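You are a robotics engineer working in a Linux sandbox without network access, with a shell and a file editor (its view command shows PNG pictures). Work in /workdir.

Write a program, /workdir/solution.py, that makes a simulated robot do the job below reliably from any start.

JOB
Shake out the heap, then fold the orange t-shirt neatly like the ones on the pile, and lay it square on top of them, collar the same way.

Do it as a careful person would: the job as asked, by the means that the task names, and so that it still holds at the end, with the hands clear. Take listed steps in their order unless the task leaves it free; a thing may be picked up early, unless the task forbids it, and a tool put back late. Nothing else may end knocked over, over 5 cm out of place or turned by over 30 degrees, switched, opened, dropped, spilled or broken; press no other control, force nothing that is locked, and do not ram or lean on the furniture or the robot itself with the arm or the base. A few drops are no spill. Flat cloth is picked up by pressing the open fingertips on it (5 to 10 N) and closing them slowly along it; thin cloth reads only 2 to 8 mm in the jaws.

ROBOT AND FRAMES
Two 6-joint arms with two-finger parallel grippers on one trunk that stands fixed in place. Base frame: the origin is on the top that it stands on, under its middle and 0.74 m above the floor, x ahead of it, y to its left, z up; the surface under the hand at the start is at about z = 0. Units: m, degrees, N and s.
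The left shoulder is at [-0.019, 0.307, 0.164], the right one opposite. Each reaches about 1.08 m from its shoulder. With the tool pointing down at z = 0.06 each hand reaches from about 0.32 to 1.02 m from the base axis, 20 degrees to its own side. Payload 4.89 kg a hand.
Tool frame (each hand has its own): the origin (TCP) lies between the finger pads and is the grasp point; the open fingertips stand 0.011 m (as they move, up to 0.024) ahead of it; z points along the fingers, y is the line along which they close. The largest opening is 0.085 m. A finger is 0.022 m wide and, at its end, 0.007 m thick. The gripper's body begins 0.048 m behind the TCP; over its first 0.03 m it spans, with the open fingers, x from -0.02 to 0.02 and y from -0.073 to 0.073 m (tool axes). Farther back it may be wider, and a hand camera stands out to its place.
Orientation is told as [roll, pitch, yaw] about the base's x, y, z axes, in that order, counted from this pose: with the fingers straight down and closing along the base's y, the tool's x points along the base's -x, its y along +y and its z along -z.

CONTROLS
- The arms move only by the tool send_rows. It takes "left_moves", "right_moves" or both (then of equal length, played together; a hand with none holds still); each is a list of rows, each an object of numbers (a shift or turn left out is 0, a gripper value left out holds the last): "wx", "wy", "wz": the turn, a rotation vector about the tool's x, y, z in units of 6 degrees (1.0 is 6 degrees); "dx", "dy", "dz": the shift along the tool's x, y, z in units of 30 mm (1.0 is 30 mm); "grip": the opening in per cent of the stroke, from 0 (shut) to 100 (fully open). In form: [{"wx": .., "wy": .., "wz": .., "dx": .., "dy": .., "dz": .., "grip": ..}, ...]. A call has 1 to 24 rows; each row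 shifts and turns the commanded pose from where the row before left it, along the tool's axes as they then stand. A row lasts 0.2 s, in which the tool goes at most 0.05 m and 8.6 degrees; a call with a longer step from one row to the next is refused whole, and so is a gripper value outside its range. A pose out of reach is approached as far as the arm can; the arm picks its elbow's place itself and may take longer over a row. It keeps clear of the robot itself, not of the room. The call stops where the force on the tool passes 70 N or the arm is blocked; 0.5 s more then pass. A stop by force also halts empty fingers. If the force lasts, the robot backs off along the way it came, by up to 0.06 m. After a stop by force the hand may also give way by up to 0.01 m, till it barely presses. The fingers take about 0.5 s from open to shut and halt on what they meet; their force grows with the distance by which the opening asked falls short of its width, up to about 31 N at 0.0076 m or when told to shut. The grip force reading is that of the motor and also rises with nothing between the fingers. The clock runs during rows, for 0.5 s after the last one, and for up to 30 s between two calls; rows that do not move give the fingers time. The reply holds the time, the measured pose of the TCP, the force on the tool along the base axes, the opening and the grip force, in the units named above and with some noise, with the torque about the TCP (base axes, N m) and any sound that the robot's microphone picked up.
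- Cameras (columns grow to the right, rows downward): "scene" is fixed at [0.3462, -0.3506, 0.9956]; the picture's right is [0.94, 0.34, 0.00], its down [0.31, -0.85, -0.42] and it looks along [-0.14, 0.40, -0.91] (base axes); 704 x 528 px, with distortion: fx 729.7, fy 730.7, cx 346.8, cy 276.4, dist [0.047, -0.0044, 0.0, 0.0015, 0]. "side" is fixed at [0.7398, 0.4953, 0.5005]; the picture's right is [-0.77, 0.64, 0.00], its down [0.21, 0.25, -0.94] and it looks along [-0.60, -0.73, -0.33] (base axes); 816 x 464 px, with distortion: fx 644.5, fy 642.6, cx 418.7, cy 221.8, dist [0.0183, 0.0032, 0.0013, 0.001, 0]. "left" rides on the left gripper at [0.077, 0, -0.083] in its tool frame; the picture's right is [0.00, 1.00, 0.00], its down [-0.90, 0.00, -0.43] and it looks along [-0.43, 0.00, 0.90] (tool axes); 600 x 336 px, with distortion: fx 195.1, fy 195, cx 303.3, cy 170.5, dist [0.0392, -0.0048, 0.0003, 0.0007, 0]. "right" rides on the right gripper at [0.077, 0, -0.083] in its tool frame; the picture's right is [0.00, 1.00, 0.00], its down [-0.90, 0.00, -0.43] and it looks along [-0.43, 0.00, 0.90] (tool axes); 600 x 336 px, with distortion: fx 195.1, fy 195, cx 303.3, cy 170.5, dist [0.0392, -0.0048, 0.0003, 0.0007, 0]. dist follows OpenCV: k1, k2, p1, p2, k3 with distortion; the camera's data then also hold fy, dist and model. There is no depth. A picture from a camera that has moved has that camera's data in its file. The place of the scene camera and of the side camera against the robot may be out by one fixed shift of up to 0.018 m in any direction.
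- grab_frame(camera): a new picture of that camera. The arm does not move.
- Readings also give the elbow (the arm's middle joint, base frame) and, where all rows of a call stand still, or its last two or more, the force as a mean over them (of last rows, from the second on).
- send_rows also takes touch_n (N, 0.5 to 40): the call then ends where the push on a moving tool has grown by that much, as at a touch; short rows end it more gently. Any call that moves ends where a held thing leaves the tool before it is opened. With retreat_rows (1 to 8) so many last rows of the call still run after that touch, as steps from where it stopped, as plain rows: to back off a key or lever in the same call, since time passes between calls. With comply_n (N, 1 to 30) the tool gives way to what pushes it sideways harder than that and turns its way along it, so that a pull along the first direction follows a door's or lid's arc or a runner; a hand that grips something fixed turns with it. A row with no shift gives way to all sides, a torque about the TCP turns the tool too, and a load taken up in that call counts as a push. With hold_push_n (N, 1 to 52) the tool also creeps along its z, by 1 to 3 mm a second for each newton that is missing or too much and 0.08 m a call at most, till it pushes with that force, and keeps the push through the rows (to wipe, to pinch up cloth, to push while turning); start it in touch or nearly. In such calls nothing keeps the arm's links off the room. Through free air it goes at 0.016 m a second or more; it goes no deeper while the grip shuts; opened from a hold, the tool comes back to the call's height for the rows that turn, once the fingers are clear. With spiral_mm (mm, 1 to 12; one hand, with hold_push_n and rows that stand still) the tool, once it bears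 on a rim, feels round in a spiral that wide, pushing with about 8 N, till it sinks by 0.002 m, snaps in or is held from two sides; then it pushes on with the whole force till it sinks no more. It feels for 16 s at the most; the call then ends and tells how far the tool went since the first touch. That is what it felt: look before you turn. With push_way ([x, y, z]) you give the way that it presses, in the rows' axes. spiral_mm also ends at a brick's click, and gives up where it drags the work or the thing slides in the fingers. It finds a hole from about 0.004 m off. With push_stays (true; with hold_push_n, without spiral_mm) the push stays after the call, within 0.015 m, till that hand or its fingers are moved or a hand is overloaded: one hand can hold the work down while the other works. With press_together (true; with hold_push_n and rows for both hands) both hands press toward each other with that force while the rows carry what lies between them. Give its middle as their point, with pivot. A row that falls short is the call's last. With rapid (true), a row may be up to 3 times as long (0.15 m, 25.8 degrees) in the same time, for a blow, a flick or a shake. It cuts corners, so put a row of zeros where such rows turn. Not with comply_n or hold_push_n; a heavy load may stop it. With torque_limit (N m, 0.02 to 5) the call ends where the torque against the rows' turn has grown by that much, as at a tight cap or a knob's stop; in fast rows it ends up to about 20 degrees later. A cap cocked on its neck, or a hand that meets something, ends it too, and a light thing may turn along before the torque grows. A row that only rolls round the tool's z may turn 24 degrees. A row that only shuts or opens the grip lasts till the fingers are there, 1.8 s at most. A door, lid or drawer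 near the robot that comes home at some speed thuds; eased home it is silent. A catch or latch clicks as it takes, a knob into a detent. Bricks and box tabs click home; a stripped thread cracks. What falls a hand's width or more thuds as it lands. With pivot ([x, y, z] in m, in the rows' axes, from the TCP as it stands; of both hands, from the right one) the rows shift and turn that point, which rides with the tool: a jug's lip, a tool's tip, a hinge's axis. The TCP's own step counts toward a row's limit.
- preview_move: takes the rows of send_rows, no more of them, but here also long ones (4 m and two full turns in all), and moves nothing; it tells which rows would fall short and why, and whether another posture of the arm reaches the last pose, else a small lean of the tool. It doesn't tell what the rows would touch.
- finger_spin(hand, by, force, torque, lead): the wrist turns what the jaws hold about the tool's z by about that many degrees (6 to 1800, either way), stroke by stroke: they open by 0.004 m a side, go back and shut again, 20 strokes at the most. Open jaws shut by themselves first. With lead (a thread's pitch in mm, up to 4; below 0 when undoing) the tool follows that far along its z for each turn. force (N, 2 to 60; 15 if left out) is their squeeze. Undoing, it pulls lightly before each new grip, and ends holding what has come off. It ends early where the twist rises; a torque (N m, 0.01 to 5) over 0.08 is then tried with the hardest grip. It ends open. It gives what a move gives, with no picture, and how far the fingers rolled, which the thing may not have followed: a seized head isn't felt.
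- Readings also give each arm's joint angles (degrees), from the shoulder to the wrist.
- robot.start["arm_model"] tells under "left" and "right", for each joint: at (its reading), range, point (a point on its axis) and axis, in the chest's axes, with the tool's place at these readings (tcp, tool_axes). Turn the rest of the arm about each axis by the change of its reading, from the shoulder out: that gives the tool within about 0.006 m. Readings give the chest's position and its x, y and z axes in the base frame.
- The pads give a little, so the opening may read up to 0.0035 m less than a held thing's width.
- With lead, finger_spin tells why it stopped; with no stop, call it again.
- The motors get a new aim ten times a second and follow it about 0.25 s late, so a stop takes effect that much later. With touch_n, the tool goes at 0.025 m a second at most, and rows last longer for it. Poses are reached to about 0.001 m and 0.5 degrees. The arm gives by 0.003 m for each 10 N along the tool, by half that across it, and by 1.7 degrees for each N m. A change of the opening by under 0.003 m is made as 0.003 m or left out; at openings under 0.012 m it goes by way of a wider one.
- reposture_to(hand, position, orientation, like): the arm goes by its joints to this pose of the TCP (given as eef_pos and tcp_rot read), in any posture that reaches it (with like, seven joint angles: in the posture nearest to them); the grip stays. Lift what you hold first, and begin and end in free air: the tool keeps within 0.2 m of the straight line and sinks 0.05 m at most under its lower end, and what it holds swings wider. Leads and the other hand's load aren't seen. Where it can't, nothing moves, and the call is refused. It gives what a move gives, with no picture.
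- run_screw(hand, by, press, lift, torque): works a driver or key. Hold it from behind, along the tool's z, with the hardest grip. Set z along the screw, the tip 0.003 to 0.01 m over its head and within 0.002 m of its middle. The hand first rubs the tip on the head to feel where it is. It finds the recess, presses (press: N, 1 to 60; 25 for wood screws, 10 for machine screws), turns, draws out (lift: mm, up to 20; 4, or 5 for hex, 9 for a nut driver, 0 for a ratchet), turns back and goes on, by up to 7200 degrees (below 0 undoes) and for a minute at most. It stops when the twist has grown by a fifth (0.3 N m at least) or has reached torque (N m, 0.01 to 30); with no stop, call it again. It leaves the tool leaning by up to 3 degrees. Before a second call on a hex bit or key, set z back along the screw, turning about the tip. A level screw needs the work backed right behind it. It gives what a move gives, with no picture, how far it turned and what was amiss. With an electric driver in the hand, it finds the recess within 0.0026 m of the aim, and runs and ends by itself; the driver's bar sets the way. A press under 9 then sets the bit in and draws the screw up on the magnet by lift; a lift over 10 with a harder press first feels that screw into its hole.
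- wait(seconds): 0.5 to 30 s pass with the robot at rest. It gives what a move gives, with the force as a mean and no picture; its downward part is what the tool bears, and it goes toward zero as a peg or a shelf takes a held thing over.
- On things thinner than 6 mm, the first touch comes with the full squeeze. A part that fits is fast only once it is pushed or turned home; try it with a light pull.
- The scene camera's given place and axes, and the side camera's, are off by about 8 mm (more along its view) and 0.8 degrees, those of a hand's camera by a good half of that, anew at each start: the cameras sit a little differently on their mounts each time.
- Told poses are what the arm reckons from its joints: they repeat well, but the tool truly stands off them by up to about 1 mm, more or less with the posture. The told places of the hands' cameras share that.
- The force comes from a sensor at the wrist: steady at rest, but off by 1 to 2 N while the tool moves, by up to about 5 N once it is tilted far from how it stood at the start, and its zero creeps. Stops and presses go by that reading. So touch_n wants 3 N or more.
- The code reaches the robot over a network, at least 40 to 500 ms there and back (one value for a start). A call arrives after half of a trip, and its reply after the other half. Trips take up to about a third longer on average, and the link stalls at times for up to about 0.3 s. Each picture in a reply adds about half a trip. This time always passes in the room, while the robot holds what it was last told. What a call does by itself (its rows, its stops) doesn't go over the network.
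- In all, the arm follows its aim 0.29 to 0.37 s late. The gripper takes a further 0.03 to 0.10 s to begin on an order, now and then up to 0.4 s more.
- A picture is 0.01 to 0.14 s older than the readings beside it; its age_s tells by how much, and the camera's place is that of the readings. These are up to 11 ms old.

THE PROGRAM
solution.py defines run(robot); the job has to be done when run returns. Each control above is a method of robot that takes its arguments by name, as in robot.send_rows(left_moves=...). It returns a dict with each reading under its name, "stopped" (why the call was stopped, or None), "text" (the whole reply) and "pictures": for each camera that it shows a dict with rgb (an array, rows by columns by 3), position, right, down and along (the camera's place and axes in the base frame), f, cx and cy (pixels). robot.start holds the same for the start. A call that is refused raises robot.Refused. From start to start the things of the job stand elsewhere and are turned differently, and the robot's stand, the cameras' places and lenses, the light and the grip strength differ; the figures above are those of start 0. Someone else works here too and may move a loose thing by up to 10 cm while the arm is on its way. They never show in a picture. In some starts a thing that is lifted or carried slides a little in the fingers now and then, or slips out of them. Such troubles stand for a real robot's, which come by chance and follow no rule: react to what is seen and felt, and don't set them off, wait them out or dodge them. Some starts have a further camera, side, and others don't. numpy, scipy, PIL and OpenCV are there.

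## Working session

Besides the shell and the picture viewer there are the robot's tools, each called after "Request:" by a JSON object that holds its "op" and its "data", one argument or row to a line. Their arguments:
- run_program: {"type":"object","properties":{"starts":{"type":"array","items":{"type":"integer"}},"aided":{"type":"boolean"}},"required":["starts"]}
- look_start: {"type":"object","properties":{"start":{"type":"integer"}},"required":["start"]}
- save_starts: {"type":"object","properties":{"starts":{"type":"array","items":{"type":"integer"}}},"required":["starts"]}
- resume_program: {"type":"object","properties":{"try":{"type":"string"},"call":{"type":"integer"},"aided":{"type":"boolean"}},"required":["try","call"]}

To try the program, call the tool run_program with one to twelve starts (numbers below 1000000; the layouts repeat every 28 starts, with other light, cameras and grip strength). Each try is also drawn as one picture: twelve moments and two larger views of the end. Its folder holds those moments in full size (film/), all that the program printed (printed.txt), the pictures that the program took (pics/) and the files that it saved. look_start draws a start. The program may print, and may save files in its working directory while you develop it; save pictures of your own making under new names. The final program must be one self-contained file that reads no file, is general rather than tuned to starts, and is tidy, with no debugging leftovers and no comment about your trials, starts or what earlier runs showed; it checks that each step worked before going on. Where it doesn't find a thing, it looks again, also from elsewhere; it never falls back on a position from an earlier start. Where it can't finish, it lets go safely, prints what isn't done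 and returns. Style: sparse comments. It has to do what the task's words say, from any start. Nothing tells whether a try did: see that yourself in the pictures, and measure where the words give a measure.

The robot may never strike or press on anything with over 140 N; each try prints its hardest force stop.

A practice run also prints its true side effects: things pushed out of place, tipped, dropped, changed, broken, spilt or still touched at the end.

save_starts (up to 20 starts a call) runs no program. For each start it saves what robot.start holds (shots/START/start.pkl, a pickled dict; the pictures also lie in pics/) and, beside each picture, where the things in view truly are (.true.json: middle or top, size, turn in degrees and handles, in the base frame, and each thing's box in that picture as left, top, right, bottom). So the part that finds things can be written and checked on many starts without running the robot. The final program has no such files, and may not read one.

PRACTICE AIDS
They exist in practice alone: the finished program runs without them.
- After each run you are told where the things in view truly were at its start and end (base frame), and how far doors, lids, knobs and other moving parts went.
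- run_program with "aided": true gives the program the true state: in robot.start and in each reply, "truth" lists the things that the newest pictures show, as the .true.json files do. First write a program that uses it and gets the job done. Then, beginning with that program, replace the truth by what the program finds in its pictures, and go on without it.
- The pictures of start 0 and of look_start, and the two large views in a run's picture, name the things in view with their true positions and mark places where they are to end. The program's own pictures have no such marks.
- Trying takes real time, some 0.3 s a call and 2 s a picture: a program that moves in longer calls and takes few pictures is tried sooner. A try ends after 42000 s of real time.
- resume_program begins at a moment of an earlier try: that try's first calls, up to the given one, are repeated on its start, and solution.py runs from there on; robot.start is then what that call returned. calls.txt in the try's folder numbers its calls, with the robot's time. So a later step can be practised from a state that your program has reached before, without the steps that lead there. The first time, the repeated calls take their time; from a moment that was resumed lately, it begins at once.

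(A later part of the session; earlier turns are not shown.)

```bash
cd /workdir && cat -n dev/p_job.py
```

```text
     1	
     2	
     3	# ------------------------------------------------------------------- the job
     4	
     5	BODY = 0.235    # half the width of the shirt's body
     6	FOLD = 0.19     # from the print to the half fold
     7	REACH = 1.095   # from a shoulder to the fingertips, stretched out
     8	P = dict(collar=0.27, line=0.14, end=0.02, hang=0.262, over_collar=0.015, over_end=0.026, low=0.032, bow=0.015, edge=0.008,
     9	         turn=65, back=-0.26, on=0.5, bite=0.012, jaw=0.045, inward=0.32, cast=7, flat=1)
    10	
    11	
    12	def again(step, *args):
    13	    """Repeat a step, which looks anew each time, while its pinch misses."""
    14	    for _ in range(3):
    15	        with contextlib.suppress(Missed):
    16	            return step(*args)
    17	    raise Failed("the cloth could not be pinched")
    18	
    19	
    20	class Job:
    21	    def __init__(self, robot):
    22	        self.rig = Hands(robot)
    23	        self.left_to_do = "the shirt is neither shaken out, folded nor on the pile"
    24	        self.on_pile, self.sleeve = False, None
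    25	
    26	    def pile_corners(self, margin=0.0):
    27	        return self.pile(*np.array([[1, 1, -1, -1], [1, -1, 1, -1]]) * (self.size[:, None] / 2 + margin))
    28	
    29	    def chart(self, pic, z=0.004):
    30	        """A picture on the table's plane, without the pile and without what lies past the edge."""
    31	        chart = Chart(pic, z)
    32	        eye, corners = at(pic["position"]), self.pile_corners(0.015)
    33	        outline = np.vstack([corners, eye + (corners - eye) * pic["position"][2] / (pic["position"][2] - self.top)])
    34	        hidden = np.zeros(GRID.shape[:2], np.uint8)
    35	        cv2.fillConvexPoly(hidden, cv2.convexHull(((outline[:, :2] - GRID[0, 0]) / CELL)[:, ::-1].astype(np.int32)), 1)
    36	        free = (hidden == 0) & (self.table.local(GRID)[0] < self.edge)
    37	        chart.cloth, chart.seen, chart.bare = chart.cloth & free, chart.seen & free, chart.bare & free
    38	        return chart
    39	
    40	    def shirt(self, charts, region=True):
    41	        found = patches(merged(charts)[0] & region)
    42	        if not found:
    43	            raise Failed("the shirt is not in view")
    44	        return found[0]
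    45	
    46	    # -- finding the things
    47	
    48	    def survey(self):
    49	        rig = self.rig
    50	        for place in ((0.36, 0.2, 0.45), (0.46, 0.25, 0.55), (0.3, 0.3, 0.6)):
    51	            spots = {h: np.array(place) * [1, rig.arm[h].side, 1] for h in HANDS}
    52	            yaws = {h: bearing(spots[h] - rig.arm[h].base) for h in HANDS}
    53	            rig.travel({h: (spots[h], spin(heading(yaws[h] - 90), -10) @ down(yaws[h])) for h in HANDS})
    54	            pics = [rig.photo(h) for h in HANDS]
    55	            contrast, normal, self.edge = table_edge([Chart(pic, 0.0) for pic in pics])
    56	            found = patches(merged([Chart(pic, 0.03) for pic in pics])[0], 0.015)
    57	            if contrast > 0.006 and len(found) >= 2:
    58	                break
    59	        else:
    60	            raise Failed("the table's edge, the pile and the heap were not all found")
    61	        pile, self.heap = (at(GRID[patch].mean(0)) for patch in found[:2])
    62	        self.side = 1 if np.cross(pile, normal)[2] > 0 else -1
    63	        self.near = "right" if self.side > 0 else "left"
    64	        self.table = Frame((0, 0), bearing(normal), self.side)
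    65	        self.middle = self.table(self.edge - 0.245, -0.235)
    66	        rig.rim = normal, self.edge
    67	        rig.park(OTHER[self.near])
    68	        self.gauge(pile)
    69	
    70	    def outline(self, pic):
    71	        chart = Chart(pic, self.top)
    72	        for patch in patches(chart.cloth, 0.05):
    73	            misfit, frame, length, width = fit_folded(chart.cloth, chart.bare, patch)
    74	            contrast, mark = find_print(chart, patch, frame.angle + np.arange(-8, 9, 2))
    75	            if misfit < 0.006 and contrast > 0.1:
    76	                return frame, np.array([length, width]), mark
    77	        raise Failed("the pile was not recognised")
    78	
    79	    def gauge(self, place):
    80	        """Measure the pile from three sides, which also gives its height and the camera's own error."""
    81	        rig, hand = self.rig, self.near
    82	        self.top = 0.03
    83	        out = bearing(place - rig.arm[hand].base)
    84	        first = rig.view(hand, place, out + self.side * np.array([90, 75, 60]))
    85	        p, axes = rig.pose[hand]
    86	        aside = [{hand: (p + 0.16 * heading(out + turn), axes)} for turn in (180, 135, -135, 0, 90, -90)]
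    87	        rig.travel(next(filter(rig.joints, aside), aside[0]))
    88	        second = rig.photo(hand)
    89	        eyes = at(first["position"] - second["position"])
    90	        marks = self.outline(first)[2].origin - self.outline(second)[2].origin
    91	        shrink = eyes @ eyes / (eyes @ (eyes - marks))
    92	        self.top = float(np.clip(first["position"][2] - shrink * (first["position"][2] - self.top), 0.015, 0.1))
    93	        third = rig.view(hand, place, out - self.side * np.array([90, 75, 60]))
    94	        error = self.outline(third)[0].origin - self.outline(first)[0].origin
    95	        rig.bias[hand] = np.linalg.lstsq((axes - rig.pose[hand][1])[:2], error[:2], rcond=0.2)[0]
    96	        self.pile, self.size, self.mark = self.outline(dict(third, position=third["position"] + rig.pose[hand][1] @ rig.bias[hand]))
    97	        self.held = 1 if self.pile.left @ self.pile.origin < 0 else -1
    98	
    99	    def print_on_pile(self, height, reach):
   100	        self.rig.park(OTHER[self.near])
   101	        chart = Chart(self.rig.view(self.near, self.pile.origin), height)
   102	        return chart, *find_print(chart, self.mark.box(-reach, reach, -reach, reach), self.mark.angle + np.arange(-30, 31, 2))
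   103	
   104	    def track_pile(self):
   105	        """Look whether the pile still lies where it lay, and follow it if not."""
   106	        _, contrast, mark = self.print_on_pile(self.top, 0.13)
   107	        if contrast < 0.11:
   108	            raise Failed("the top of the pile is not clear")
   109	        turn = mark.angle - self.mark.angle
   110	        if np.linalg.norm(mark.origin - self.mark.origin) > 0.009 or abs(turn) > 2.5:
   111	            self.pile, self.mark = Frame(mark(*self.mark.local(self.pile.origin)), self.pile.angle + turn), mark
   112	
   113	    # -- shaking out
   114	
   115	    def find_heap(self, hand):
   116	        for place in (self.heap, self.middle, self.table(0.1, -0.4), self.table(0.25, 0.1)):
   117	            with contextlib.suppress(Failed):
   118	                return self.shirt([self.chart(self.rig.view(hand, place), 0.012)])
   119	        raise Failed("the shirt was not found on the table")
   120	
   121	    def take_heap(self, hand):
   122	        """Pinch the part of the shirt that sticks out most, or the sleeve that is asked for."""
   123	        rig = self.rig
   124	        rig.park(OTHER[hand])
   125	        patch = self.find_heap(hand)
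   126	        self.heap = at(GRID[patch].mean(0))
   127	        if self.sleeve is None:
   128	            core = ndimage.distance_transform_edt(patch)
   129	            merit = ndimage.distance_transform_edt(~morph(patch, cv2.MORPH_OPEN, min(0.065, 0.8 * CELL * core.max()))) * CELL
   130	        else:
   131	            merit = GRID @ self.sleeve[:2]
   132	        self.pinch_tip(hand, patch, merit, 0.014, 0.07)
   133	
   134	    def pinch_tip(self, hand, patch, merit, bite, width):
   135	        """Pinch the best tip of a patch that the hand can get at."""
   136	        merit = merit.copy()
   137	        for _ in range(5):
   138	            tip, out = extreme(patch, merit)
   139	            spot = {hand: (tip - bite * out, out)}
   140	            if self.table.local(tip)[0] < self.edge - 0.02 and any(self.rig.grasps(spot, fingertips(width) + 0.005, 30)):
   141	                return self.rig.pinch(spot, width)
   142	            merit[np.linalg.norm(GRID - tip[:2], axis=2) < 0.05] = merit.min()
   143	        raise Failed("the cloth lies out of reach")
   144	
   145	    def take_back(self):
   146	        """Pinch the shirt on the pile by a shoulder."""
   147	        hand = "right" if self.held > 0 else "left"
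   148	        chart, contrast, mark = self.print_on_pile(self.top + 0.025, 0.13)
   149	        frame = mark if contrast > 0.11 else self.pile
   150	        self.rig.park(OTHER[hand])
   151	        self.rig.pinch({hand: (frame(0.1, 0.08 * self.held, self.top), frame.left)}, feel=True)
   152	
   153	    def get_hold(self, keeper):
   154	        """Have the shirt in just one hand, and tell which."""
   155	        rig = self.rig
   156	        if not any(rig.holds(h) for h in HANDS):
   157	            for hand in HANDS:
   158	                rig.free(hand)
   159	            if self.on_pile:
   160	                again(self.take_back)
   161	            else:
   162	                again(self.take_heap, "left" if self.sleeve is None else self.near)
   163	        self.on_pile, self.sleeve, self.heap = False, None, self.middle
   164	        keeper = keeper if rig.holds(keeper) else OTHER[keeper]
   165	        rig.free(OTHER[keeper])
   166	        rig.park(OTHER[keeper])
   167	        return keeper
   168	
   169	    def take_tip(self, hand):
   170	        """Shake the shirt in one hand, trail it on the table, and pinch its end with the other."""
   171	        rig, other = self.rig, OTHER[hand]
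   172	        way = Frame(self.middle, 55 * rig.arm[hand].side)
   173	        rig.carry({hand: at(rig.tip(hand), max(rig.tip(hand)[2] + 0.02, 0.13))}, {hand: way(-0.02, 0, 0.82)}, speed=0.4)
   174	        rig.shake((hand,))
   175	        rig.carry({hand: way(P["back"], 0, 0.78)}, speed=0.3)
   176	        rig.settle()
   177	        rig.carry({hand: way(0.32, 0, 0.24)}, {hand: way(P["on"], 0, 0.2)})
   178	
   179	        def pinch_end():
   180	            chart = self.chart(rig.view(other, way(-0.1), avoid=capsules((way(-0.1), rig.tip(hand), 0.07))))
   181	            patch = self.shirt([chart], way.box(-0.4, 0.4, -0.25, 0.25))
   182	            self.pinch_tip(other, patch, np.linalg.norm(GRID - rig.tip(hand)[:2], axis=2), P["bite"], P["jaw"])
   183	
   184	        again(pinch_end)
   185	
   186	    def hem_corners(self, patch):
   187	        """The near corners of the shirt as (left, right), if a straight hem runs between them."""
   188	        x, y = GRID[..., 0], GRID[..., 1]
   189	        left, right = (extreme(patch, side * y - x)[0] for side in (1, -1))
   190	        hem = Frame((left + right) / 2, bearing(left - right) - 90)
   191	        half = np.linalg.norm(left - right) / 2
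   192	        filled = patch[hem.box(0.015, 0.07, -half, half)].mean() if half > 0.05 else 0
   193	        straight = hem.local(GRID[patch])[0].min() > -0.045
   194	        return (left, right) if 0.2 < half < 0.27 and abs(hem.angle) < 18 and filled > 0.85 and straight else None
   195	
   196	    def lower_end(self, charts):
   197	        return self.shirt(charts, Frame(self.middle, 0).box(-0.25, 0.12, -0.36, 0.36))
   198	
   199	    def spread(self):
   200	        """From corner to corner, till the shirt hangs by its sleeves and its hem can be laid out."""
   201	        rig, bench = self.rig, Frame(self.middle, 0)
   202	
   203	        def pinch_corner(hand):
   204	            patch = self.lower_end([self.chart(rig.view(hand, bench(-0.05)))])
   205	            self.pinch_tip(hand, patch, -GRID @ unit([1, -0.25 * rig.arm[hand].side]), 0.02, 0.055)
   206	
   207	        for swaps_left in (2, 1, 0):
   208	            rig.lift(HANDS, 0.1)
   209	            rig.bring(bench, min(rig.span()[1], 0.66), (0.05, 0.6), speed=0.35)
   210	            width = rig.stretch() - 0.04
   211	            rig.bring(bench, width, (0.05, 0.6))
   212	            rig.shake(HANDS)
   213	            rig.bring(bench, width, (-0.1, 0.535), (0.1, 0.345), (0.22, 0.305))
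   214	            patch = self.lower_end([self.chart(rig.photo(h)) for h in HANDS])
   215	            if self.hem_corners(patch):
   216	                rig.bring(bench, 0.3, (0.16, 0.18))
   217	                rig.bring(bench, 0.26, (0.14, 0.08))
   218	                return rig.release(HANDS, 0.06)
   219	            if swaps_left:
   220	                corner = extreme(patch, -GRID[..., 0])[0]
   221	                hand = min(HANDS, key=lambda h: np.linalg.norm(rig.tip(h) - corner))
   222	                side = rig.arm[hand].side
   223	                rig.carry({hand: bench(0.12, 0.17 * side, 0.08), OTHER[hand]: bench(0.22, -0.3 * side, 0.23)})
   224	                rig.release((hand,), 0.06)
   225	                again(pinch_corner, hand)
   226	        raise Failed("the shirt did not open out")
   227	
   228	    def take_hem(self):
   229	        rig = self.rig
   230	        rig.park(self.near)
   231	        corners = self.hem_corners(self.lower_end([self.chart(rig.view(OTHER[self.near], self.middle - [0.05, 0, 0]))]))
   232	        if corners is None:
   233	            raise Failed("the hem does not lie straight")
   234	        hem = Frame(corners[1], bearing(corners[0] - corners[1]) - 90)
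   235	        rig.pinch({"left": (corners[0] + 0.016 * hem.ahead - 0.022 * hem.left, hem.ahead),
   236	                   "right": (hem(0.016, 0.022), hem.ahead)})
   237	
   238	    def lay_flat(self):
   239	        """Shake the shirt by its hem and draw it out flat; then lay it with the collar tucked under, so that little overhangs."""
   240	        rig, edge = self.rig, self.edge
   241	        beside = -self.table.local(self.pile_corners())[1].max()
   242	        lane = Frame(self.table(0, -np.clip(beside - 0.265, 0.17, 0.235)), self.table.angle)
   243	        width = min(rig.span()[1], 0.43) - 0.005
   244	        rig.lift(HANDS, 0.1)
   245	        rig.bring(lane, width, (0.22, 0.73), speed=0.35)
   246	        rig.shake(HANDS)
   247	        rig.settle()
   248	        if P["flat"]:
   249	            rig.bring(lane, width, (0.1, 0.69), (0.1, 0.65), (0.42, 0.38), (0.79, 0.06), speed=0.24)
   250	            rig.settle()
   251	            self.flat_moment()
   252	            rig.bring(lane, width, (0.45, 0.4), (0.24, 0.71), speed=0.35)
   253	            rig.settle()
   254	        tuck = 0.235 - (edge - P["inward"])
   255	        rig.bring(lane, width, (0.075 + tuck + 0.03, 0.69), (0.065, 0.64 - tuck), speed=0.2)
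   256	        rig.settle()
   257	        rig.bring(lane, width, (0.315, 0.42 - tuck), (edge + 0.19 - tuck + 0.035, 0.09), (edge + 0.09, -0.06))
   258	        rig.release(HANDS, 0.05, 0.21)
   259	        return lane
   260	
   261	    def flat_moment(self):
   262	        pass
   263	
   264	    # -- folding
   265	
   266	    def read_flat(self, lane):
   267	        """The frame in the middle of the line for the half fold, looking to the hem."""
   268	        self.rig.park(OTHER[self.near])
   269	        chart = self.chart(self.rig.view(self.near, lane(self.edge - 0.22)))
   270	        contrast, mark = find_print(chart, lane.box(0.03, self.edge - FOLD - 0.02, -0.08, 0.08), lane.angle + np.arange(-14, 15, 2))
   271	        if contrast < 0.11:
   272	            self.sleeve = unit(self.table.left - 0.4 * self.table.ahead)
   273	            raise Failed("the shirt does not lie with its print up")
   274	        along = np.arange(0.09, 0.24, 0.008)
   275	        lines = {side: line_fit(along, 0.15 + border(chart, mark(along, np.full_like(along, 0.15 * side)), side * mark.left, 0.15))
   276	                 for side in (1, -1)}
   277	        print("flat", round(contrast, 2), lane.local(mark.origin), mark.angle, lines)
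   278	        sides = [(side, line[0] + line[1] * FOLD, line[1]) for side, line in lines.items() if line and abs(line[1]) < 0.25]
   279	        shift = np.mean([0] + [side * (b - BODY) for side, b, _ in sides if abs(b - BODY) < 0.03])
   280	        turn = np.mean([0, 0] + [side * slope for side, _, slope in sides])
   281	        return Frame(mark(FOLD, shift), mark.angle + np.degrees(turn))
   282	
   283	    def bench(self):
   284	        """Where the half-folded shirt fits best between mast, pile, arms and table edge."""
   285	        angle = self.table.angle + (self.side * P["turn"] if self.held == self.side else 180)
   286	        base = self.rig.arm[self.near].base
   287	        body = np.mgrid[0:0.33:7j, -BODY:BODY:9j].reshape(2, -1)
   288	
   289	        def margin(frame):
   290	            a, b = frame.local((0.025, 0))
   291	            ends = np.abs(self.pile.local(frame(*body))) - self.size[:, None] / 2
   292	            return min(np.hypot(max(a - 0.37, 0), max(abs(b) - BODY, 0)) - 0.06,
   293	                       np.linalg.norm(np.maximum(ends, 0), axis=0).min() - 0.02,
   294	                       min(self.edge - self.table.local(frame(0.02, side * 0.17))[0] for side in (1, -1)),
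   295	                       (self.edge + 0.07 - max(self.table.local(frame(0.3, side * BODY))[0] for side in (1, -1))) / 2,
   296	                       min(np.linalg.norm((frame(0, side * 0.19) - base)[:2]) for side in (1, -1)) - 0.265)
   297	
   298	        return max((Frame((x, y), angle) for x in np.arange(0.25, 0.55, 0.01) for y in np.arange(-0.3, 0.3, 0.01)), key=margin)
   299	
   300	    def halve(self, lane, bench):
   301	        """Lift the shirt by the line of its half fold and lay it down with the collar half on top."""
   302	        rig, crease = self.rig, self.read_flat(lane)
   303	        back, width, hang = Frame(bench.origin, bench.angle + 180), 0.39, FOLD + 0.16
   304	
   305	        def fold():
   306	            rig.bring(rig.span()[0], width, (-0.01, 0.08), (-0.03, hang + 0.08), speed=0.3, square=False)
   307	            rig.settle()
   308	            rig.bring(back, width, (-0.2, hang + 0.1), speed=0.3, square=False)
   309	            rig.shake(HANDS, 1, 0.08)
   310	            rig.bring(back, width, (-hang - 0.01, hang + 0.04), square=False)
   311	            rig.settle()
   312	            rig.bring(back, width, (-hang + 0.02, hang - 0.01), (-0.2, 0.22), (-0.09, 0.11), (-0.012, 0.012), speed=0.2, square=False)
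   313	
   314	        rig.pinch({h: (crease(0, rig.arm[h].side * width / 2), crease.ahead) for h in HANDS}, play=10, then=fold)
   315	        fold()
   316	        rig.release(HANDS, 0.04)
   317	
   318	    def read_half(self, bench):
   319	        """The frame in the middle of the folded end, looking to the collar, and how far from it the print lies."""
   320	        self.rig.park(OTHER[self.near])
   321	        chart = self.chart(self.rig.view(self.near, bench(0.17, 0.03 * self.held)), 0.006)
   322	        contrast, mark = find_print(chart, bench.box(0.1, 0.27, -0.08, 0.08), bench.angle + np.arange(-14, 15, 2))
   323	        across = np.arange(-0.16, 0.161, 0.01)
   324	        end = line_fit(across, 0.08 + border(chart, mark(np.full_like(across, -0.08), across), -mark.ahead, 0.2))
   325	        print("half", round(contrast, 2), bench.local(mark.origin), mark.angle - bench.angle, end)
   326	        if contrast < 0.11 or end is None or abs(end[0] - FOLD) > 0.03 or abs(end[1]) > 0.12:
   327	            raise Failed("the half fold did not come out flat and square")
   328	        return Frame(mark(-end[0]), mark.angle + np.degrees(end[1])), end[0]
   329	
   330	    def stack(self, bench):
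   331	        """Lift the shirt by the line of one side fold; laying it on the pile folds both sides under."""
   332	        rig, held, top, hang = self.rig, self.held, self.top, P["hang"]
   333	        half, length = self.read_half(bench)
   334	        collar = "left" if held > 0 else "right"
   335	        spots = {h: half(P["collar"] if h == collar else P["end"], held * P["line"]) for h in HANDS}
   336	        width = P["collar"] - P["end"]
   337	        middle = self.pile.local(self.mark.origin)[0] - (FOLD + length) / 2 + P["end"] + width / 2
   338	        lane = Frame(self.pile(middle, -held * self.size[1] / 2), self.pile.angle - 90 * held)
   339	        beside = {h: rig.arm[h].side * width / 2 for h in HANDS}
   340	        over = {h: P["over_collar" if h == collar else "over_end"] for h in HANDS}
   341	
   342	        def within_reach(h, ahead, height):
   343	            places = lane(ahead - np.arange(0, 0.2, 0.002), np.full(100, beside[h]), top + height)
   344	            return places[(np.linalg.norm(places - rig.arm[h].base, axis=1) < REACH).argmax()]
   345	
   346	        def outward(by):
   347	            return {h: within_reach(h, over[h] - by, hang + over[h] + by) for h in HANDS}
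   348	
   349	        def homeward(t, bow):
   350	            return {h: within_reach(h, over[h] * (1 - t) - (self.size[1] - P["edge"]) * t,
   351	                                    (hang + over[h]) * (1 - t) + P["low"] * t + P["bow"] * bow) for h in HANDS}
   352	
   353	        # Where a hand cannot reach the far edge, the cloth's own swing carries it the rest of the way.
   354	        short = max(over[h] - lane.local(place)[0] for h, place in outward(0).items())
   355	        print("limit", short)
   356	
   357	        def fold():
   358	            rig.bring(rig.span()[0], width, (0.02, 0.1), (0.08, 0.56), speed=0.3, square=False)
   359	            rig.shake(HANDS, 1, 0.06)
   360	            rig.settle()
   361	            rig.bring(lane, width, (-0.22, top + 0.53), square=False)
   362	            rig.pause(2)
   363	            rig.settle()
   364	            rig.carry(outward(0.21), *([outward(short)] if short > 0.004 else []), outward(0), speed=max(0.16, P["cast"] * short), square=False)
   365	            rig.settle()
   366	            rig.carry(homeward(0.2, -0.7), homeward(0.5, 0.5), homeward(0.8, 1), homeward(1, 0), speed=0.12, square=False)
   367	
   368	        rig.pinch({h: (spots[h], half.left) for h in HANDS}, play=10, then=fold, thick=collar)
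   369	        fold()
   370	        rig.send()
   371	        self.on_pile = True
   372	        rig.release(HANDS, 0.04, 0.12)
   373	
   374	    def check(self):
   375	        """The print has to lie over that of the pile, with no cloth beyond the pile's outline."""
   376	        chart, contrast, mark = self.print_on_pile(self.top + 0.025, 0.06)
   377	        a, b = self.size / 2 + 0.03
   378	        beyond = patches(chart.cloth & ~self.pile.box(-a, a, -b, b) & self.pile.box(-a - 0.08, a + 0.08, -b - 0.08, b + 0.08), 0.0004)
   379	        print("check", contrast, self.mark.local(mark.origin), mark.angle - self.mark.angle, len(beyond))
   380	        if contrast < 0.1 or np.abs(self.mark.local(mark.origin)).max() > 0.028 or abs(mark.angle - self.mark.angle) > 8 or beyond:
   381	            raise Failed("the shirt does not lie neat and square on the pile")
   382	
   383	    # -- the whole
   384	
   385	    def attempt(self, keeper):
   386	        self.take_tip(self.get_hold(keeper))
   387	        self.left_to_do = "the shirt is neither shaken out, folded nor on the pile"
   388	        self.spread()
   389	        again(self.take_hem)
   390	        lane, bench = self.lay_flat(), self.bench()
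   391	        self.left_to_do = "the shirt is not folded and not on the pile"
   392	        again(self.halve, lane, bench)
   393	        self.track_pile()
   394	        again(self.stack, bench)
   395	        self.left_to_do = "the shirt is on the pile, but not neatly"
   396	        self.check()
   397	
   398	    def let_go(self):
   399	        """Set down whatever is held in the middle of the table, and clear the hands away."""
   400	        rig = self.rig
   401	        with contextlib.suppress(Failed):
   402	            rig.forget()
   403	            for hand in [h for h in HANDS if rig.holds(h)][:1]:
   404	                rig.free(OTHER[hand])
   405	                rig.park(OTHER[hand])
   406	                rig.carry({hand: rig.tip(hand) + 0.15 * UP}, {hand: at(self.middle, 0.8)}, {hand: at(self.middle, 0.12)})
   407	                rig.send()
   408	        for hand in HANDS:
   409	            with contextlib.suppress(Failed):
   410	                rig.forget()
   411	                rig.free(hand)
   412	                rig.park(hand)
   413	                rig.send()
   414	
   415	    def run(self):
   416	        self.survey()
   417	        for setbacks in range(12):
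   418	            began = self.rig.reply["time_s"]
   419	            try:
   420	                return self.attempt(HANDS[setbacks // 2 % 2])
   421	            except Failed as trouble:
   422	                if setbacks == 11 or self.rig.reply["time_s"] > 800:
   423	                    raise
   424	                print("Starting over:", trouble)
   425	                if self.rig.reply["time_s"] < began + 8:
   426	                    self.let_go()
   427	                self.rig.forget()
   428	
   429	
   430	def run(robot):
   431	    job = Job(robot)
   432	    try:
   433	        job.run()
   434	    except Failed as trouble:
   435	        job.let_go()
   436	        print(f"Not done: {job.left_to_do} ({trouble}).")
```

```bash
cd /workdir && cat dev/d1.py dev/dbg.py dev/mock.py; ls; ls runs | tail -30
```

```text
VAR={}
#VAR
class MockJob(Job):
    def survey(s):
        import json,glob
        L=s.L; tr=max([t for f in glob.glob(f'/workdir/shots/{L}/pics/*.true.json') for t in json.load(open(f))['things'] if t['name'][0]=='f'],key=lambda t:t['centre'][2])
        s.tp=Frame(tr['centre'],tr['yaw']+90); s.heap=at(s.spy.tr['centre']); s.edge=.5 if L in(2,3,10,15,26) else .45
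        s.side=-1 if L==4 else 1; s.near='right' if s.side>0 else 'left'; s.table=Frame((0,0),45*s.side,s.side); s.middle=s.table(s.edge-.245,-.235); s.rig.rim=s.table.ahead,s.edge
        s.rig.park(OTHER[s.near]); s.gauge(s.tp.origin); s.top=.032; s.rig.bias[s.near]*=0; s.n=0; s.rng=np.random.default_rng(int(MOCK)); s.J=lambda k: s.rng.uniform(-k,k)*(MOCK!='1')
    def outline(s,pic): return s.tp,np.array([.349,.273]),Frame(s.tp(.008),s.tp.angle)
    def chart(s,pic,z=0): return None
    def print_on_pile(s,h,r): s.rig.park(OTHER[s.near]); s.rig.view(s.near,s.pile.origin); return None,.2,s.mark
    def check(s):
        s.print_on_pile(0,0); s.checks=getattr(s,'checks',0)+1
        if 'redo' in FAULT and s.checks==1: raise Failed('mock redo')
    def shirt(s,c,region=True):
        import inspect; who=[f.function for f in inspect.stack()[1:3]]
        if who[0]=='find_heap':
            p=at(s.spy.tr['own_corners'][2]); q=s.heap
            if s.sleeve is not None: p=s.table(.17,.09); q=s.table(.2,-.2)
        elif who[0]=='pinch_end': p=Frame(s.middle,55*(1 if s.rig.holds('left') else -1))(-.15+s.J(.06),s.J(.04)); q=s.middle
        else: p=s.middle+[-.02+s.J(.06),-.1+s.J(.06),0]; q=p+[.1,.04,0]
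        f=Frame(p,bearing(q-p)+s.J(25)); a,b=f.local(GRID); return (a>0)&(a<.12)&(abs(b)<a*.5)|(np.hypot(a-.15,b)<.09)
    def hem_corners(s,c):
        s.n+=1
        return None if s.n==1 else (s.middle+[-.02+s.J(.035),.25+s.J(.03),0],s.middle+[-.045+s.J(.035),-.21+s.J(.03),0])
    def read_flat(s,lane):
        s.rig.park(OTHER[s.near]); s.rig.view(s.near,lane(s.edge-.22)); s.flats=getattr(s,'flats',0)+1
        if 'flip' in FAULT and s.flats==1: s.sleeve=unit(s.table.left-.4*s.table.ahead); raise Failed('mock flip')
        return Frame(lane(s.edge-.11+s.J(.04),s.J(.02)),lane.angle+s.J(5))
    def read_half(s,bench): s.rig.park(OTHER[s.near]); s.rig.view(s.near,bench(.17,.03*s.held)); return Frame(bench(s.J(.02),s.J(.02)),bench.angle+s.J(4)),.19
FAULT=__import__('os').environ.get('FAULT','')
def run(robot):
    import pickle,traceback,inspect,io
    out=_sys.stdout
    _sys.stdout=open('log.txt','w') if not MOCK else io.StringIO() if 'quiet' in FAULT else out
    L=layout(robot); spy=Spy(robot); P.update(VAR.get(L,{})); print('layout',L,VAR.get(L))
    job=(MockJob if MOCK else Job)(spy); job.L=L; job.spy=spy; rig=job.rig; meta=[]; notes=[]
    if MOCK: rig.stretch=lambda: (rig.send(),.72 if job.n==0 else .66)[1]
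    photo=rig.photo
    def logged(h):
        pic=photo(h); meta.append(dict({k:v for k,v in pic.items() if k!='rgb'},call=spy.n,cam=h,truth=spy.tr,who=[f.function for f in inspect.stack()[1:5]])); return pic
    rig.photo=logged
    def moment():
        rig.send(); spy.grab_frame(camera='scene')
    job.flat_moment=moment
    for name in ('survey','get_hold','take_tip','spread','take_hem','lay_flat','halve','track_pile','stack','check'):
        def wrap(f,name=name):
            def g(*a,**k):
                print('==',name,flush=True)
                try: r=f(*a,**k)
                except Failed as e:
                    notes.append('%s@%d: %s %s'%(name,spy.n,str(e)[:60],[f.name+':%d'%f.lineno for f in traceback.extract_tb(e.__traceback__)][1:4])); print('!!',notes[-1],flush=True)
                    if not MOCK: spy.grab_frame(camera='scene')
                    if len(notes)>=P.get('notes',4): raise RuntimeError('enough')
                    raise
                if name=='survey':
                    print('edge',job.table.angle,job.edge,'top',job.top,'bias',rig.bias[job.near],'pile',job.pile.origin,job.pile.angle,job.size,'mark',job.pile.local(job.mark.origin))
                return r
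            return g
        setattr(job,name,wrap(getattr(job,name)))
    try: job.run(); notes.append('ok')
    except Exception as e:
        traceback.print_exc(file=_sys.stdout); notes.append('FAILED %r'%e)
    if not MOCK:
        for c in ('side','scene'):
            if c in robot.start['pictures']: q=spy.grab_frame(camera=c)
        print('END',q.get('truth'))
        pickle.dump(dict(meta=meta,pile=hasattr(job,'pile') and (job.pile.origin,job.pile.angle,job.size,job.top),end=q.get('truth')),open('meta.pkl','wb'))
        _sys.stdout.close()
    _sys.stdout=out; print(L,'t=%.0f'%spy.last['time_s'],'; '.join(notes))

import time as _time, sys as _sys
class Spy:
    def __init__(s,r): s.r=r; s.start=r.start; s.Refused=r.Refused; s.t0=_time.time(); s.n=0; s.last=r.start; s.tr=None; s._truth(r.start,False)
    def _truth(s,q,show=True):
        for t in q.get('truth') or []:
            if t['name'].startswith('orange'):
                s.tr=t
                if show: print('      T',t['own_corners'],t['neck'],'open',t['lies_open'],'top',t['top_z'])
    def __getattr__(s,name):
        def f(**kw):
            q=getattr(s.r,name)(**kw); s.n+=1
            if 'time_s' in q:
                s.last=q
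                n=len(kw.get('left_moves') or kw.get('right_moves') or [])
                print('%3d %s%d%s t=%.1f r=%.0f'%(s.n,name[:4],n,''.join(' '+k[:5] for k in kw if 'moves' not in k),q['time_s'],_time.time()-s.t0),q['stopped'] or '',*['|%s %.3f %.3f %.3f F%.1f,%.1f,%.1f o%.1f'%(h[0],*q[h+'_eef_pos'],*q[h+'_wrist_force'],1000*q[h+'_opening']) for h in HANDS],flush=True)
                ex=[l for l in q['text'].split('\n') if l and not l.startswith(('time_s','left','right','chest'))]
                if ex: print('      X',ex)
                s._truth(q,False)
            else:
                print('%3d %s %s'%(s.n,name,kw.get('camera','')),flush=True); s._truth(q,kw.get('camera')!='side')
            return q
        return f
def layout(robot):
    p=robot.start['pictures']['scene']['position']
    return SCENES.get((round(float(p[0]),3),round(float(p[1]),3)))
SCENES= {(0.346, -0.351): 0, (0.103, 0.036): 1, (0.164, 0.147): 2, (0.252, 0.204): 3, (0.195, 0.125): 4, (0.154, -0.013): 5, (0.026, -0.054): 6, (0.112, -0.074): 7, (0.216, -0.228): 8, (-0.011, -0.061): 9, (0.293, -0.027): 10, (0.133, -0.217): 11, (0.113, -0.026): 12, (0.203, -0.27): 13, (0.073, 0.008): 14, (0.179, 0.087): 15, (0.068, -0.098): 16, (0.178, -0.18): 17, (0.079, 0.101): 18, (0.096, -0.004): 19, (0.178, -0.202): 20, (-0.046, 0.027): 21, (0.677, -0.298): 22, (-0.019, -0.132): 23, (0.209, -0.203): 24, (0.087, -0.16): 25, (0.122, 0.018): 26, (0.076, -0.147): 27}
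import pickle,sys,numpy as np
from scipy.spatial.transform import Rotation
class Mock:
    class Refused(Exception): pass
    def __init__(s,i,G):
        s.start=pickle.load(open(f'/workdir/shots/{i}/start.pkl','rb')); s.G=G
        import json
        s.start['truth']=json.load(open(f'/workdir/shots/{i}/pics/000_scene.true.json'))['things']
        s.arm={h:G['Arm'](s.start['arm_model'][h],np.array(s.start['chest position'])) for h in G['HANDS']}
        s.st=dict(s.start); s.st['text']=''
        s.hook=None
    def pose(s,h): return np.array(s.st[h+'_eef_pos']),Rotation.from_euler('xyz',s.st[h+'_tcp_rot'],degrees=True).as_matrix()@np.diag([-1.,1,-1])
    def send_rows(s,**kw):
        st=dict(s.st); k=3 if kw.get('rapid') else 1
        for h in ('left','right'):
            rows=kw.get(h+'_moves')
            if not rows: continue
            assert len(rows)<=24
            n=len(rows); p,R=s.pose(h)
            for r in rows:
                d=np.array([r.get(a,0) for a in('dx','dy','dz')])*.03; w=np.array([r.get(a,0) for a in('wx','wy','wz')])*6
                assert np.linalg.norm(d)<=.05*k and np.linalg.norm(w)<=8.6*k,(h,d,w,k)
                p=p+R@d; R=R@Rotation.from_rotvec(w,degrees=True).as_matrix()
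                q=s.arm[h].solve(p,R,0); assert q is not None,(h,p)
                if 'grip' in r:
                    assert 0<=r['grip']<=100
                    st[h+'_opening']=max(r["grip"]*.00085,.006)
            st[h+'_eef_pos']=list(p); st[h+'_tcp_rot']=list(Rotation.from_matrix(R@np.diag([-1.,1,-1])).as_euler('xyz',degrees=True)); st[h+'_joint angles']=list(np.insert(q,2,0))
        st['time_s']+=n*.2+.9; s.st=st
        if s.hook: s.hook(s)
        return s.st
    def wait(s,seconds):
        s.st=dict(s.st); s.st['time_s']+=seconds+.4; return s.st
    def grab_frame(s,camera):
        s.st['time_s']+=.6
        p=dict(s.start['pictures'][camera])
        if camera in('left','right'):
            c,R=s.pose(camera); p['position']=c+R@[.077,0,-.083]; p['right']=R@[0,1,0]; p['down']=R@[-.903,0,-.4295]; p['along']=R@[-.4295,0,.903]
        return {'pictures':{camera:p},'truth':s.st['truth']}
if __name__=='__main__':
    G={}; exec(compile(open('/workdir/solution.py').read(),'solution.py','exec'),G)
    for i in sys.argv[1:]: G['run'](Mock(int(i),G))
dev
dev_007
pics
runs
shots
solution.py
start0
v
006_start26
006_start5
006_start6
006_start7
006_start8
006_start9
007_start1
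007_start12
007_start13
007_start14
007_start17
007_start2
007_start21
007_start4
007_start5
007_start6
007_start7
007_start9
008_start0
008_start10
008_start15
008_start18
008_start19
008_start20
008_start22
008_start23
008_start25
008_start3
008_start4
008_start8
```

```bash
cd /workdir && for s in 0 3 4 8 10 15 18 19 20 22 23 25; do echo "--- $s"; grep -E '^(!!|flat|half|limit|check|Starting)' runs/008_start$s/log.txt | cut -c1-220; done; cat dev/chain.py dev/sel.py dev/sel2.py dev/fin.py dev/t8.py
```

```text
--- 0
!! spread@28: the shirt is not in view ['spread:1028', 'lower_end:1011', 'shirt:857']
Starting over: the shirt is not in view
!! halve@78: the shirt does not lie with its print up ['halve:1116', 'read_flat:1087']
Starting over: the shirt does not lie with its print up
!! spread@126: the shirt did not open out ['spread:1040']
Starting over: the shirt did not open out
!! spread@155: the shirt is not in view ['spread:1028', 'lower_end:1011', 'shirt:857']
--- 3
flat 0.21 (np.float64(0.22710066824229644), np.float64(-0.027519561595703422)) 52.3393034723149 {1: (np.float64(0.24625), np.float64(-0.125)), -1: (np.float64(0.21132499999999999), np.float64(0.1375))}
half 0.19 (np.float64(0.18608695736382846), np.float64(0.005753431335113568)) 7.237658171695244 (np.float64(0.18850000000000003), np.float64(-0.15))
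!! stack@68: the half fold did not come out flat and square ['stack:1147', 'read_half:1141']
Starting over: the half fold did not come out flat and square
!! take_tip@79: the shirt is not in view ['take_tip:998', 'again:830', 'pinch_end:995']
Starting over: the shirt is not in view
!! take_tip@86: the shirt is not in view ['take_tip:998', 'again:830', 'pinch_end:995']
Starting over: the shirt is not in view
!! take_tip@93: the shirt is not in view ['take_tip:998', 'again:830', 'pinch_end:995']
--- 4
!! survey@6: pose out of reach ['survey:882', 'gauge:898', 'view:677']
--- 8
!! halve@43: the shirt does not lie with its print up ['halve:1116', 'read_flat:1087']
Starting over: the shirt does not lie with its print up
!! spread@88: the shirt did not open out ['spread:1040']
Starting over: the shirt did not open out
!! halve@133: the shirt does not lie with its print up ['halve:1116', 'read_flat:1087']
Starting over: the shirt does not lie with its print up
flat 0.14 (np.float64(0.12056611598856139), np.float64(0.01951667481546147)) 43.342216690563994 {1: (np.float64(0.23152499999999998), np.float64(-0.0125)), -1: (np.float64(0.24678636363636364), np.float64(-0.065909090909
half 0.18 (np.float64(0.18502604942904616), np.float64(-0.006470277942961254)) 1.8731149194247223 (np.float64(0.183), np.float64(0.0))
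limit 0.027999999999999945
check 0.20020255 (np.float64(-0.005045695639910184), np.float64(0.0132049061024994)) 0.36908716028269595 0
--- 10
flat 0.21 (np.float64(0.2341014196450531), np.float64(-0.025773914935522092)) 50.894375467921975 {1: (np.float64(0.24356875), np.float64(-0.096875)), -1: (np.float64(0.23671874999999998), np.float64(0.015625))}
half 0.21 (np.float64(0.18441147255254858), np.float64(-0.0019003277177713942)) 2.0036541669006454 (np.float64(0.1855), np.float64(-0.05))
limit 6.591949208711867e-17
check 0.21787018 (np.float64(-0.00639973900499956), np.float64(0.0145773018629214)) 0.3353740454063754 0
--- 15
flat 0.2 (np.float64(0.21538352037065264), np.float64(0.004379449787917507)) 45.39106244531485 {1: (np.float64(0.23399999999999999), np.float64(0.0)), -1: (np.float64(0.24412499999999998), np.float64(-0.0625))}
half 0.2 (np.float64(0.17981656261622292), np.float64(-0.005140681508769703)) 1.0368793350049117 (np.float64(0.1855), np.float64(-0.025))
limit 2.949029909160572e-17
check 0.21082105 (np.float64(-0.0038232009851624565), np.float64(0.011216088321945114)) 0.5310547141727966 0
--- 18
!! spread@57: the shirt is not in view ['spread:1028', 'lower_end:1011', 'shirt:857']
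Starting over: the shirt is not in view
!! halve@107: the shirt does not lie with its print up ['halve:1116', 'read_flat:1087']
Starting over: the shirt does not lie with its print up
!! halve@142: the shirt does not lie with its print up ['halve:1116', 'read_flat:1087']
Starting over: the shirt does not lie with its print up
!! get_hold@146: no way round ['get_hold:976', 'again:830', 'take_heap:946']
--- 19
!! halve@43: the shirt does not lie with its print up ['halve:1116', 'read_flat:1087']
Starting over: the shirt does not lie with its print up
!! get_hold@47: no way round ['get_hold:976', 'again:830', 'take_heap:946']
Starting over: no way round
!! get_hold@55: no way round ['get_hold:976', 'again:830', 'take_heap:946']
Starting over: no way round
!! get_hold@63: no way round ['get_hold:976', 'again:830', 'take_heap:946']
--- 20
!! halve@60: the shirt does not lie with its print up ['halve:1116', 'read_flat:1087']
Starting over: the shirt does not lie with its print up
!! halve@112: the shirt does not lie with its print up ['halve:1116', 'read_flat:1087']
Starting over: the shirt does not lie with its print up
!! spread@158: the shirt did not open out ['spread:1040']
Starting over: the shirt did not open out
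!! spread@200: the shirt is not in view ['spread:1028', 'lower_end:1011', 'shirt:857']
--- 22
!! halve@45: the shirt does not lie with its print up ['halve:1116', 'read_flat:1087']
Starting over: the shirt does not lie with its print up
!! halve@96: the shirt does not lie with its print up ['halve:1116', 'read_flat:1087']
Starting over: the shirt does not lie with its print up
!! spread@144: the shirt is not in view ['spread:1028', 'lower_end:1011', 'shirt:857']
Starting over: the shirt is not in view
!! spread@190: the shirt is not in view ['spread:1028', 'lower_end:1011', 'shirt:857']
--- 23
!! spread@61: the shirt is not in view ['spread:1028', 'lower_end:1011', 'shirt:857']
Starting over: the shirt is not in view
!! halve@110: the shirt does not lie with its print up ['halve:1116', 'read_flat:1087']
Starting over: the shirt does not lie with its print up
!! halve@159: the shirt does not lie with its print up ['halve:1116', 'read_flat:1087']
Starting over: the shirt does not lie with its print up
!! get_hold@163: no way round ['get_hold:976', 'again:830', 'take_heap:946']
--- 25
!! spread@58: the shirt is not in view ['spread:1028', 'lower_end:1011', 'shirt:857']
Starting over: the shirt is not in view
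!! spread@106: the shirt did not open out ['spread:1040']
Starting over: the shirt did not open out
!! halve@154: the shirt does not lie with its print up ['halve:1116', 'read_flat:1087']
Starting over: the shirt does not lie with its print up
!! spread@201: the shirt is not in view ['spread:1028', 'lower_end:1011', 'shirt:857']
import sys,pickle,numpy as np,re
# chain.py run starts: which corner each hand holds at every picture of spread/take_tip/read_flat
for s in sys.argv[2].split(','):
    d=f'runs/{sys.argv[1]}_start{s}'; out=[]; pos=None; stage=''
    for l in open(d+'/log.txt'):
        m=re.search(r'\|l (\S+) (\S+) (\S+) \S+ o(\S+) \|r (\S+) (\S+) (\S+) \S+ o(\S+)',l)
        if m: pos=np.array(m.groups(),float).reshape(2,4); n=l.split()[0]
        if l.startswith('=='): stage=l.split()[1]
        if l.startswith('!!'): out.append('!!'+l.split(':')[1][:28])
        if l.startswith(('flat','half','check')): out.append(l[:9])
        if l.startswith('      T') and pos is not None:
            C=np.array(eval(l[8:l.index(']]')+2])); t=''
            for p in pos:
                if p[3]<12:
                    e=np.linalg.norm(C-p[:3]+[0,0,.02],axis=1); o=np.argsort(e); t+='+'.join('%s%d'%(('H0','H1','S2','S3')[k],100*e[k]) for k in o[:2] if k==o[0] or e[k]<.13).replace('H0','h').replace('H1','H').replace('S2','S').replace('S3','s')
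                else: t+='-'
                t+='/'
            t=f'{stage[:6]}[{t[:-1]}]'
            if t[-5:]!='[-/-]' and (not out or out[-1].split('@')[0]!=t): out.append(t+'@'+n)
    print(s,' '.join(out)); print()
import sys
from t8 import *
# sel.py out run starts who [max per start] [cols] [res]: top views of the pictures taken by that function
out,run,starts,who=sys.argv[1:5]; mx=int(sys.argv[5]) if len(sys.argv)>5 else 1; cols=int(sys.argv[6]) if len(sys.argv)>6 else 4; res=float(sys.argv[7]) if len(sys.argv)>7 else .002; ims=[]
for s in starts.split(','):
    M,ps=pics(run,s)
    for p in [p for p in ps if who in p['who']][:mx]:
        a=dict(x0=-.1,x1=.75,y0=-.45,y1=.45,res=res); im=ortho(p,z=.005,**a)
        if p['truth']:
            for c,t in zip(p['truth']['own_corners']+[p['truth']['neck']],'hHSsN'):
                q=(int((.45-c[1])/res),int((.75-c[0])/res)); cv2.circle(im,q,2,(0,0,255),-1); cv2.putText(im,t,(q[0]+3,q[1]),0,.5,(0,0,255),1)
        cv2.putText(im,'%s @%d'%(s,p['call']),(6,20),0,.6,(255,0,0),2); ims.append(im)
save('v/'+out+'.jpg',tile(ims,cols))
import sys
from t8 import *
# sel2.py out run cols start@call... : merged left/right top views of the picture(s) at and after that call
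out,run,cols=sys.argv[1:4]; ims=[]; res=.002
for sc in sys.argv[4:]:
    s,c=sc.split('@'); M,ps=pics(run,s); ps=[p for p in ps if int(c)<p['call']<=int(c)+2]
    a=dict(x0=0,x1=.7,y0=-.45,y1=.45,res=res); o=[ortho(p,z=.005,**a) for p in ps]; im=o[0]
    if len(o)>1:
        w=[(x[...,0].astype(int)-x[...,2])*2-3*np.maximum(90-x.max(2).astype(int),0) for x in o]; dark=[x.max(2)<70 for x in o]
        im=np.where(((w[0]<w[1])&~dark[0]|dark[1])[...,None],o[0],o[1]).copy()
    p=ps[0]
    for c_,t in zip(p['truth']['own_corners']+[p['truth']['neck']],'hHSsN'):
        q=(int((.45-c_[1])/res),int((.7-c_[0])/res)); cv2.circle(im,q,2,(0,0,255),-1); cv2.putText(im,t+'%d'%(100*c_[2]),(q[0]+3,q[1]),0,.5,(0,0,255),1)
    cv2.putText(im,sc,(6,20),0,.6,(255,0,0),2); ims.append(im)
save('v/'+out+'.jpg',tile(ims,int(cols)))
import sys,pickle,re,ast
from u import *
# fin.py run starts : final top view in the pile's true frame, with the pile's box and +-2.5cm
run=sys.argv[1]; ims=[]
for s in sys.argv[2].split(','):
    d=f'runs/{run}_start{s}'; M=pickle.load(open(d+'/meta.pkl','rb'))
    m=M['meta'][-1]; f=sorted(glob.glob(d+f'/pics/*_{m["cam"]}.png'))[-1]; pic=dict(m,rgb=cv2.imread(f)[...,::-1].copy())
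    tp=[t for t in (M['end'] or []) if t['name'][0]=='f']; sh=[t for t in (M['end'] or []) if t['name'][0]=='o']
    if tp: t=max(tp,key=lambda t:t['centre'][2]); c=np.array(t['centre']); ang=np.radians(t['yaw']+90)
    else: c=M['pile'][0]; ang=np.radians(M['pile'][1])
    A=np.array([np.cos(ang),np.sin(ang),0]); B=np.array([-A[1],A[0],0]); r=.001; n=240
    a,b=np.meshgrid(np.arange(n,-n,-1)*r,np.arange(n,-n,-1)*r,indexing='ij')
    Pt=c*[1,1,0]+a[...,None]*A+b[...,None]*B+[0,0,.055]; u,v=project(pic,Pt); im=cv2.remap(pic['rgb'],u.astype('f4'),v.astype('f4'),cv2.INTER_CUBIC)
    for g,col in((0,(0,255,0)),(25,(0,0,255)),(-25,(0,0,255))): cv2.rectangle(im,(n-143-g,n-186-g),(n+143+g,n+186+g),col,1)
    txt=s
    if sh:
        t=sh[0]; loc=lambda p:((np.array(p)-c)@A,(np.array(p)-c)@B)
        C=np.array([loc(p) for p in t['corners']]); print(s,'corners',np.round(C,3).tolist(),'neck',np.round(loc(t['neck']),3),'top',t['top_z'],'open',t['lies_open'],'own',np.round([loc(p) for p in t['own_corners']],3).tolist(),'pile est',np.round(loc(M['pile'][0]),3),round(M['pile'][1]-np.degrees(ang),1),np.round(M['pile'][2],3),round(M['pile'][3],3))
        for p in list(C)+[loc(t['neck'])]: cv2.circle(im,(int(n-p[1]/r),int(n-p[0]/r)),3,(255,0,255),-1)
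        for p in t['own_corners']: p=loc(p); cv2.circle(im,(int(n-p[1]/r),int(n-p[0]/r)),3,(255,255,255),1)
    cv2.putText(im,txt,(5,20),0,.7,(255,0,0),2); ims.append(im)
save('v/fin.jpg',tile(ims,4))
import sys,time
from u import *
G={}; exec(open('dev/p_kin.py').read()+open('dev/p_rig.py').read()+open('dev/p_see.py').read(),G); globals().update({k:v for k,v in G.items() if k not in('project','__builtins__')})
def pics(run,s):
    d=f'runs/{run}_start{s}'; M=pickle.load(open(d+'/meta.pkl','rb')); fs=sorted(f for c in('left','right') for f in glob.glob(d+f'/pics/*_{c}.png') if '/000_' not in f)
    return M,[dict(m,rgb=cv2.imread(f)[...,::-1].copy()) for m,f in zip(M['meta'],fs)]
if __name__=='__main__':
  for s in (1,2,5,6,7,9,12,13,14,17,21):
    M,ps=pics('007',s); g=[p for p in ps if 'gauge' in p['who']][:3]; c,ang,_,_=M['pile']; pile=Frame(c,ang)
    tr=max([t for f in glob.glob(f'shots/{s}/pics/*.true.json') for t in json.load(open(f))['things'] if t['name'][0]=='f'],key=lambda t:t['centre'][2])
    ms=[find_print(Chart(p,.03),pile.box(-.1,.1,-.1,.1),ang+np.arange(-8,9,2)) for p in g]
    eyes=[at(p['position']) for p in g]; marks=[m[1].origin for m in ms]
    shrink=np.linalg.norm(eyes[0]-eyes[1])**2/((eyes[0]-eyes[1])@(eyes[0]-marks[0]-eyes[1]+marks[1]))
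    print(s,round(g[0]['position'][2]-shrink*(g[0]['position'][2]-.03),4),[round(m[1].angle-tr['yaw']-90,1) for m in ms],[round(m[0],2) for m in ms])
```

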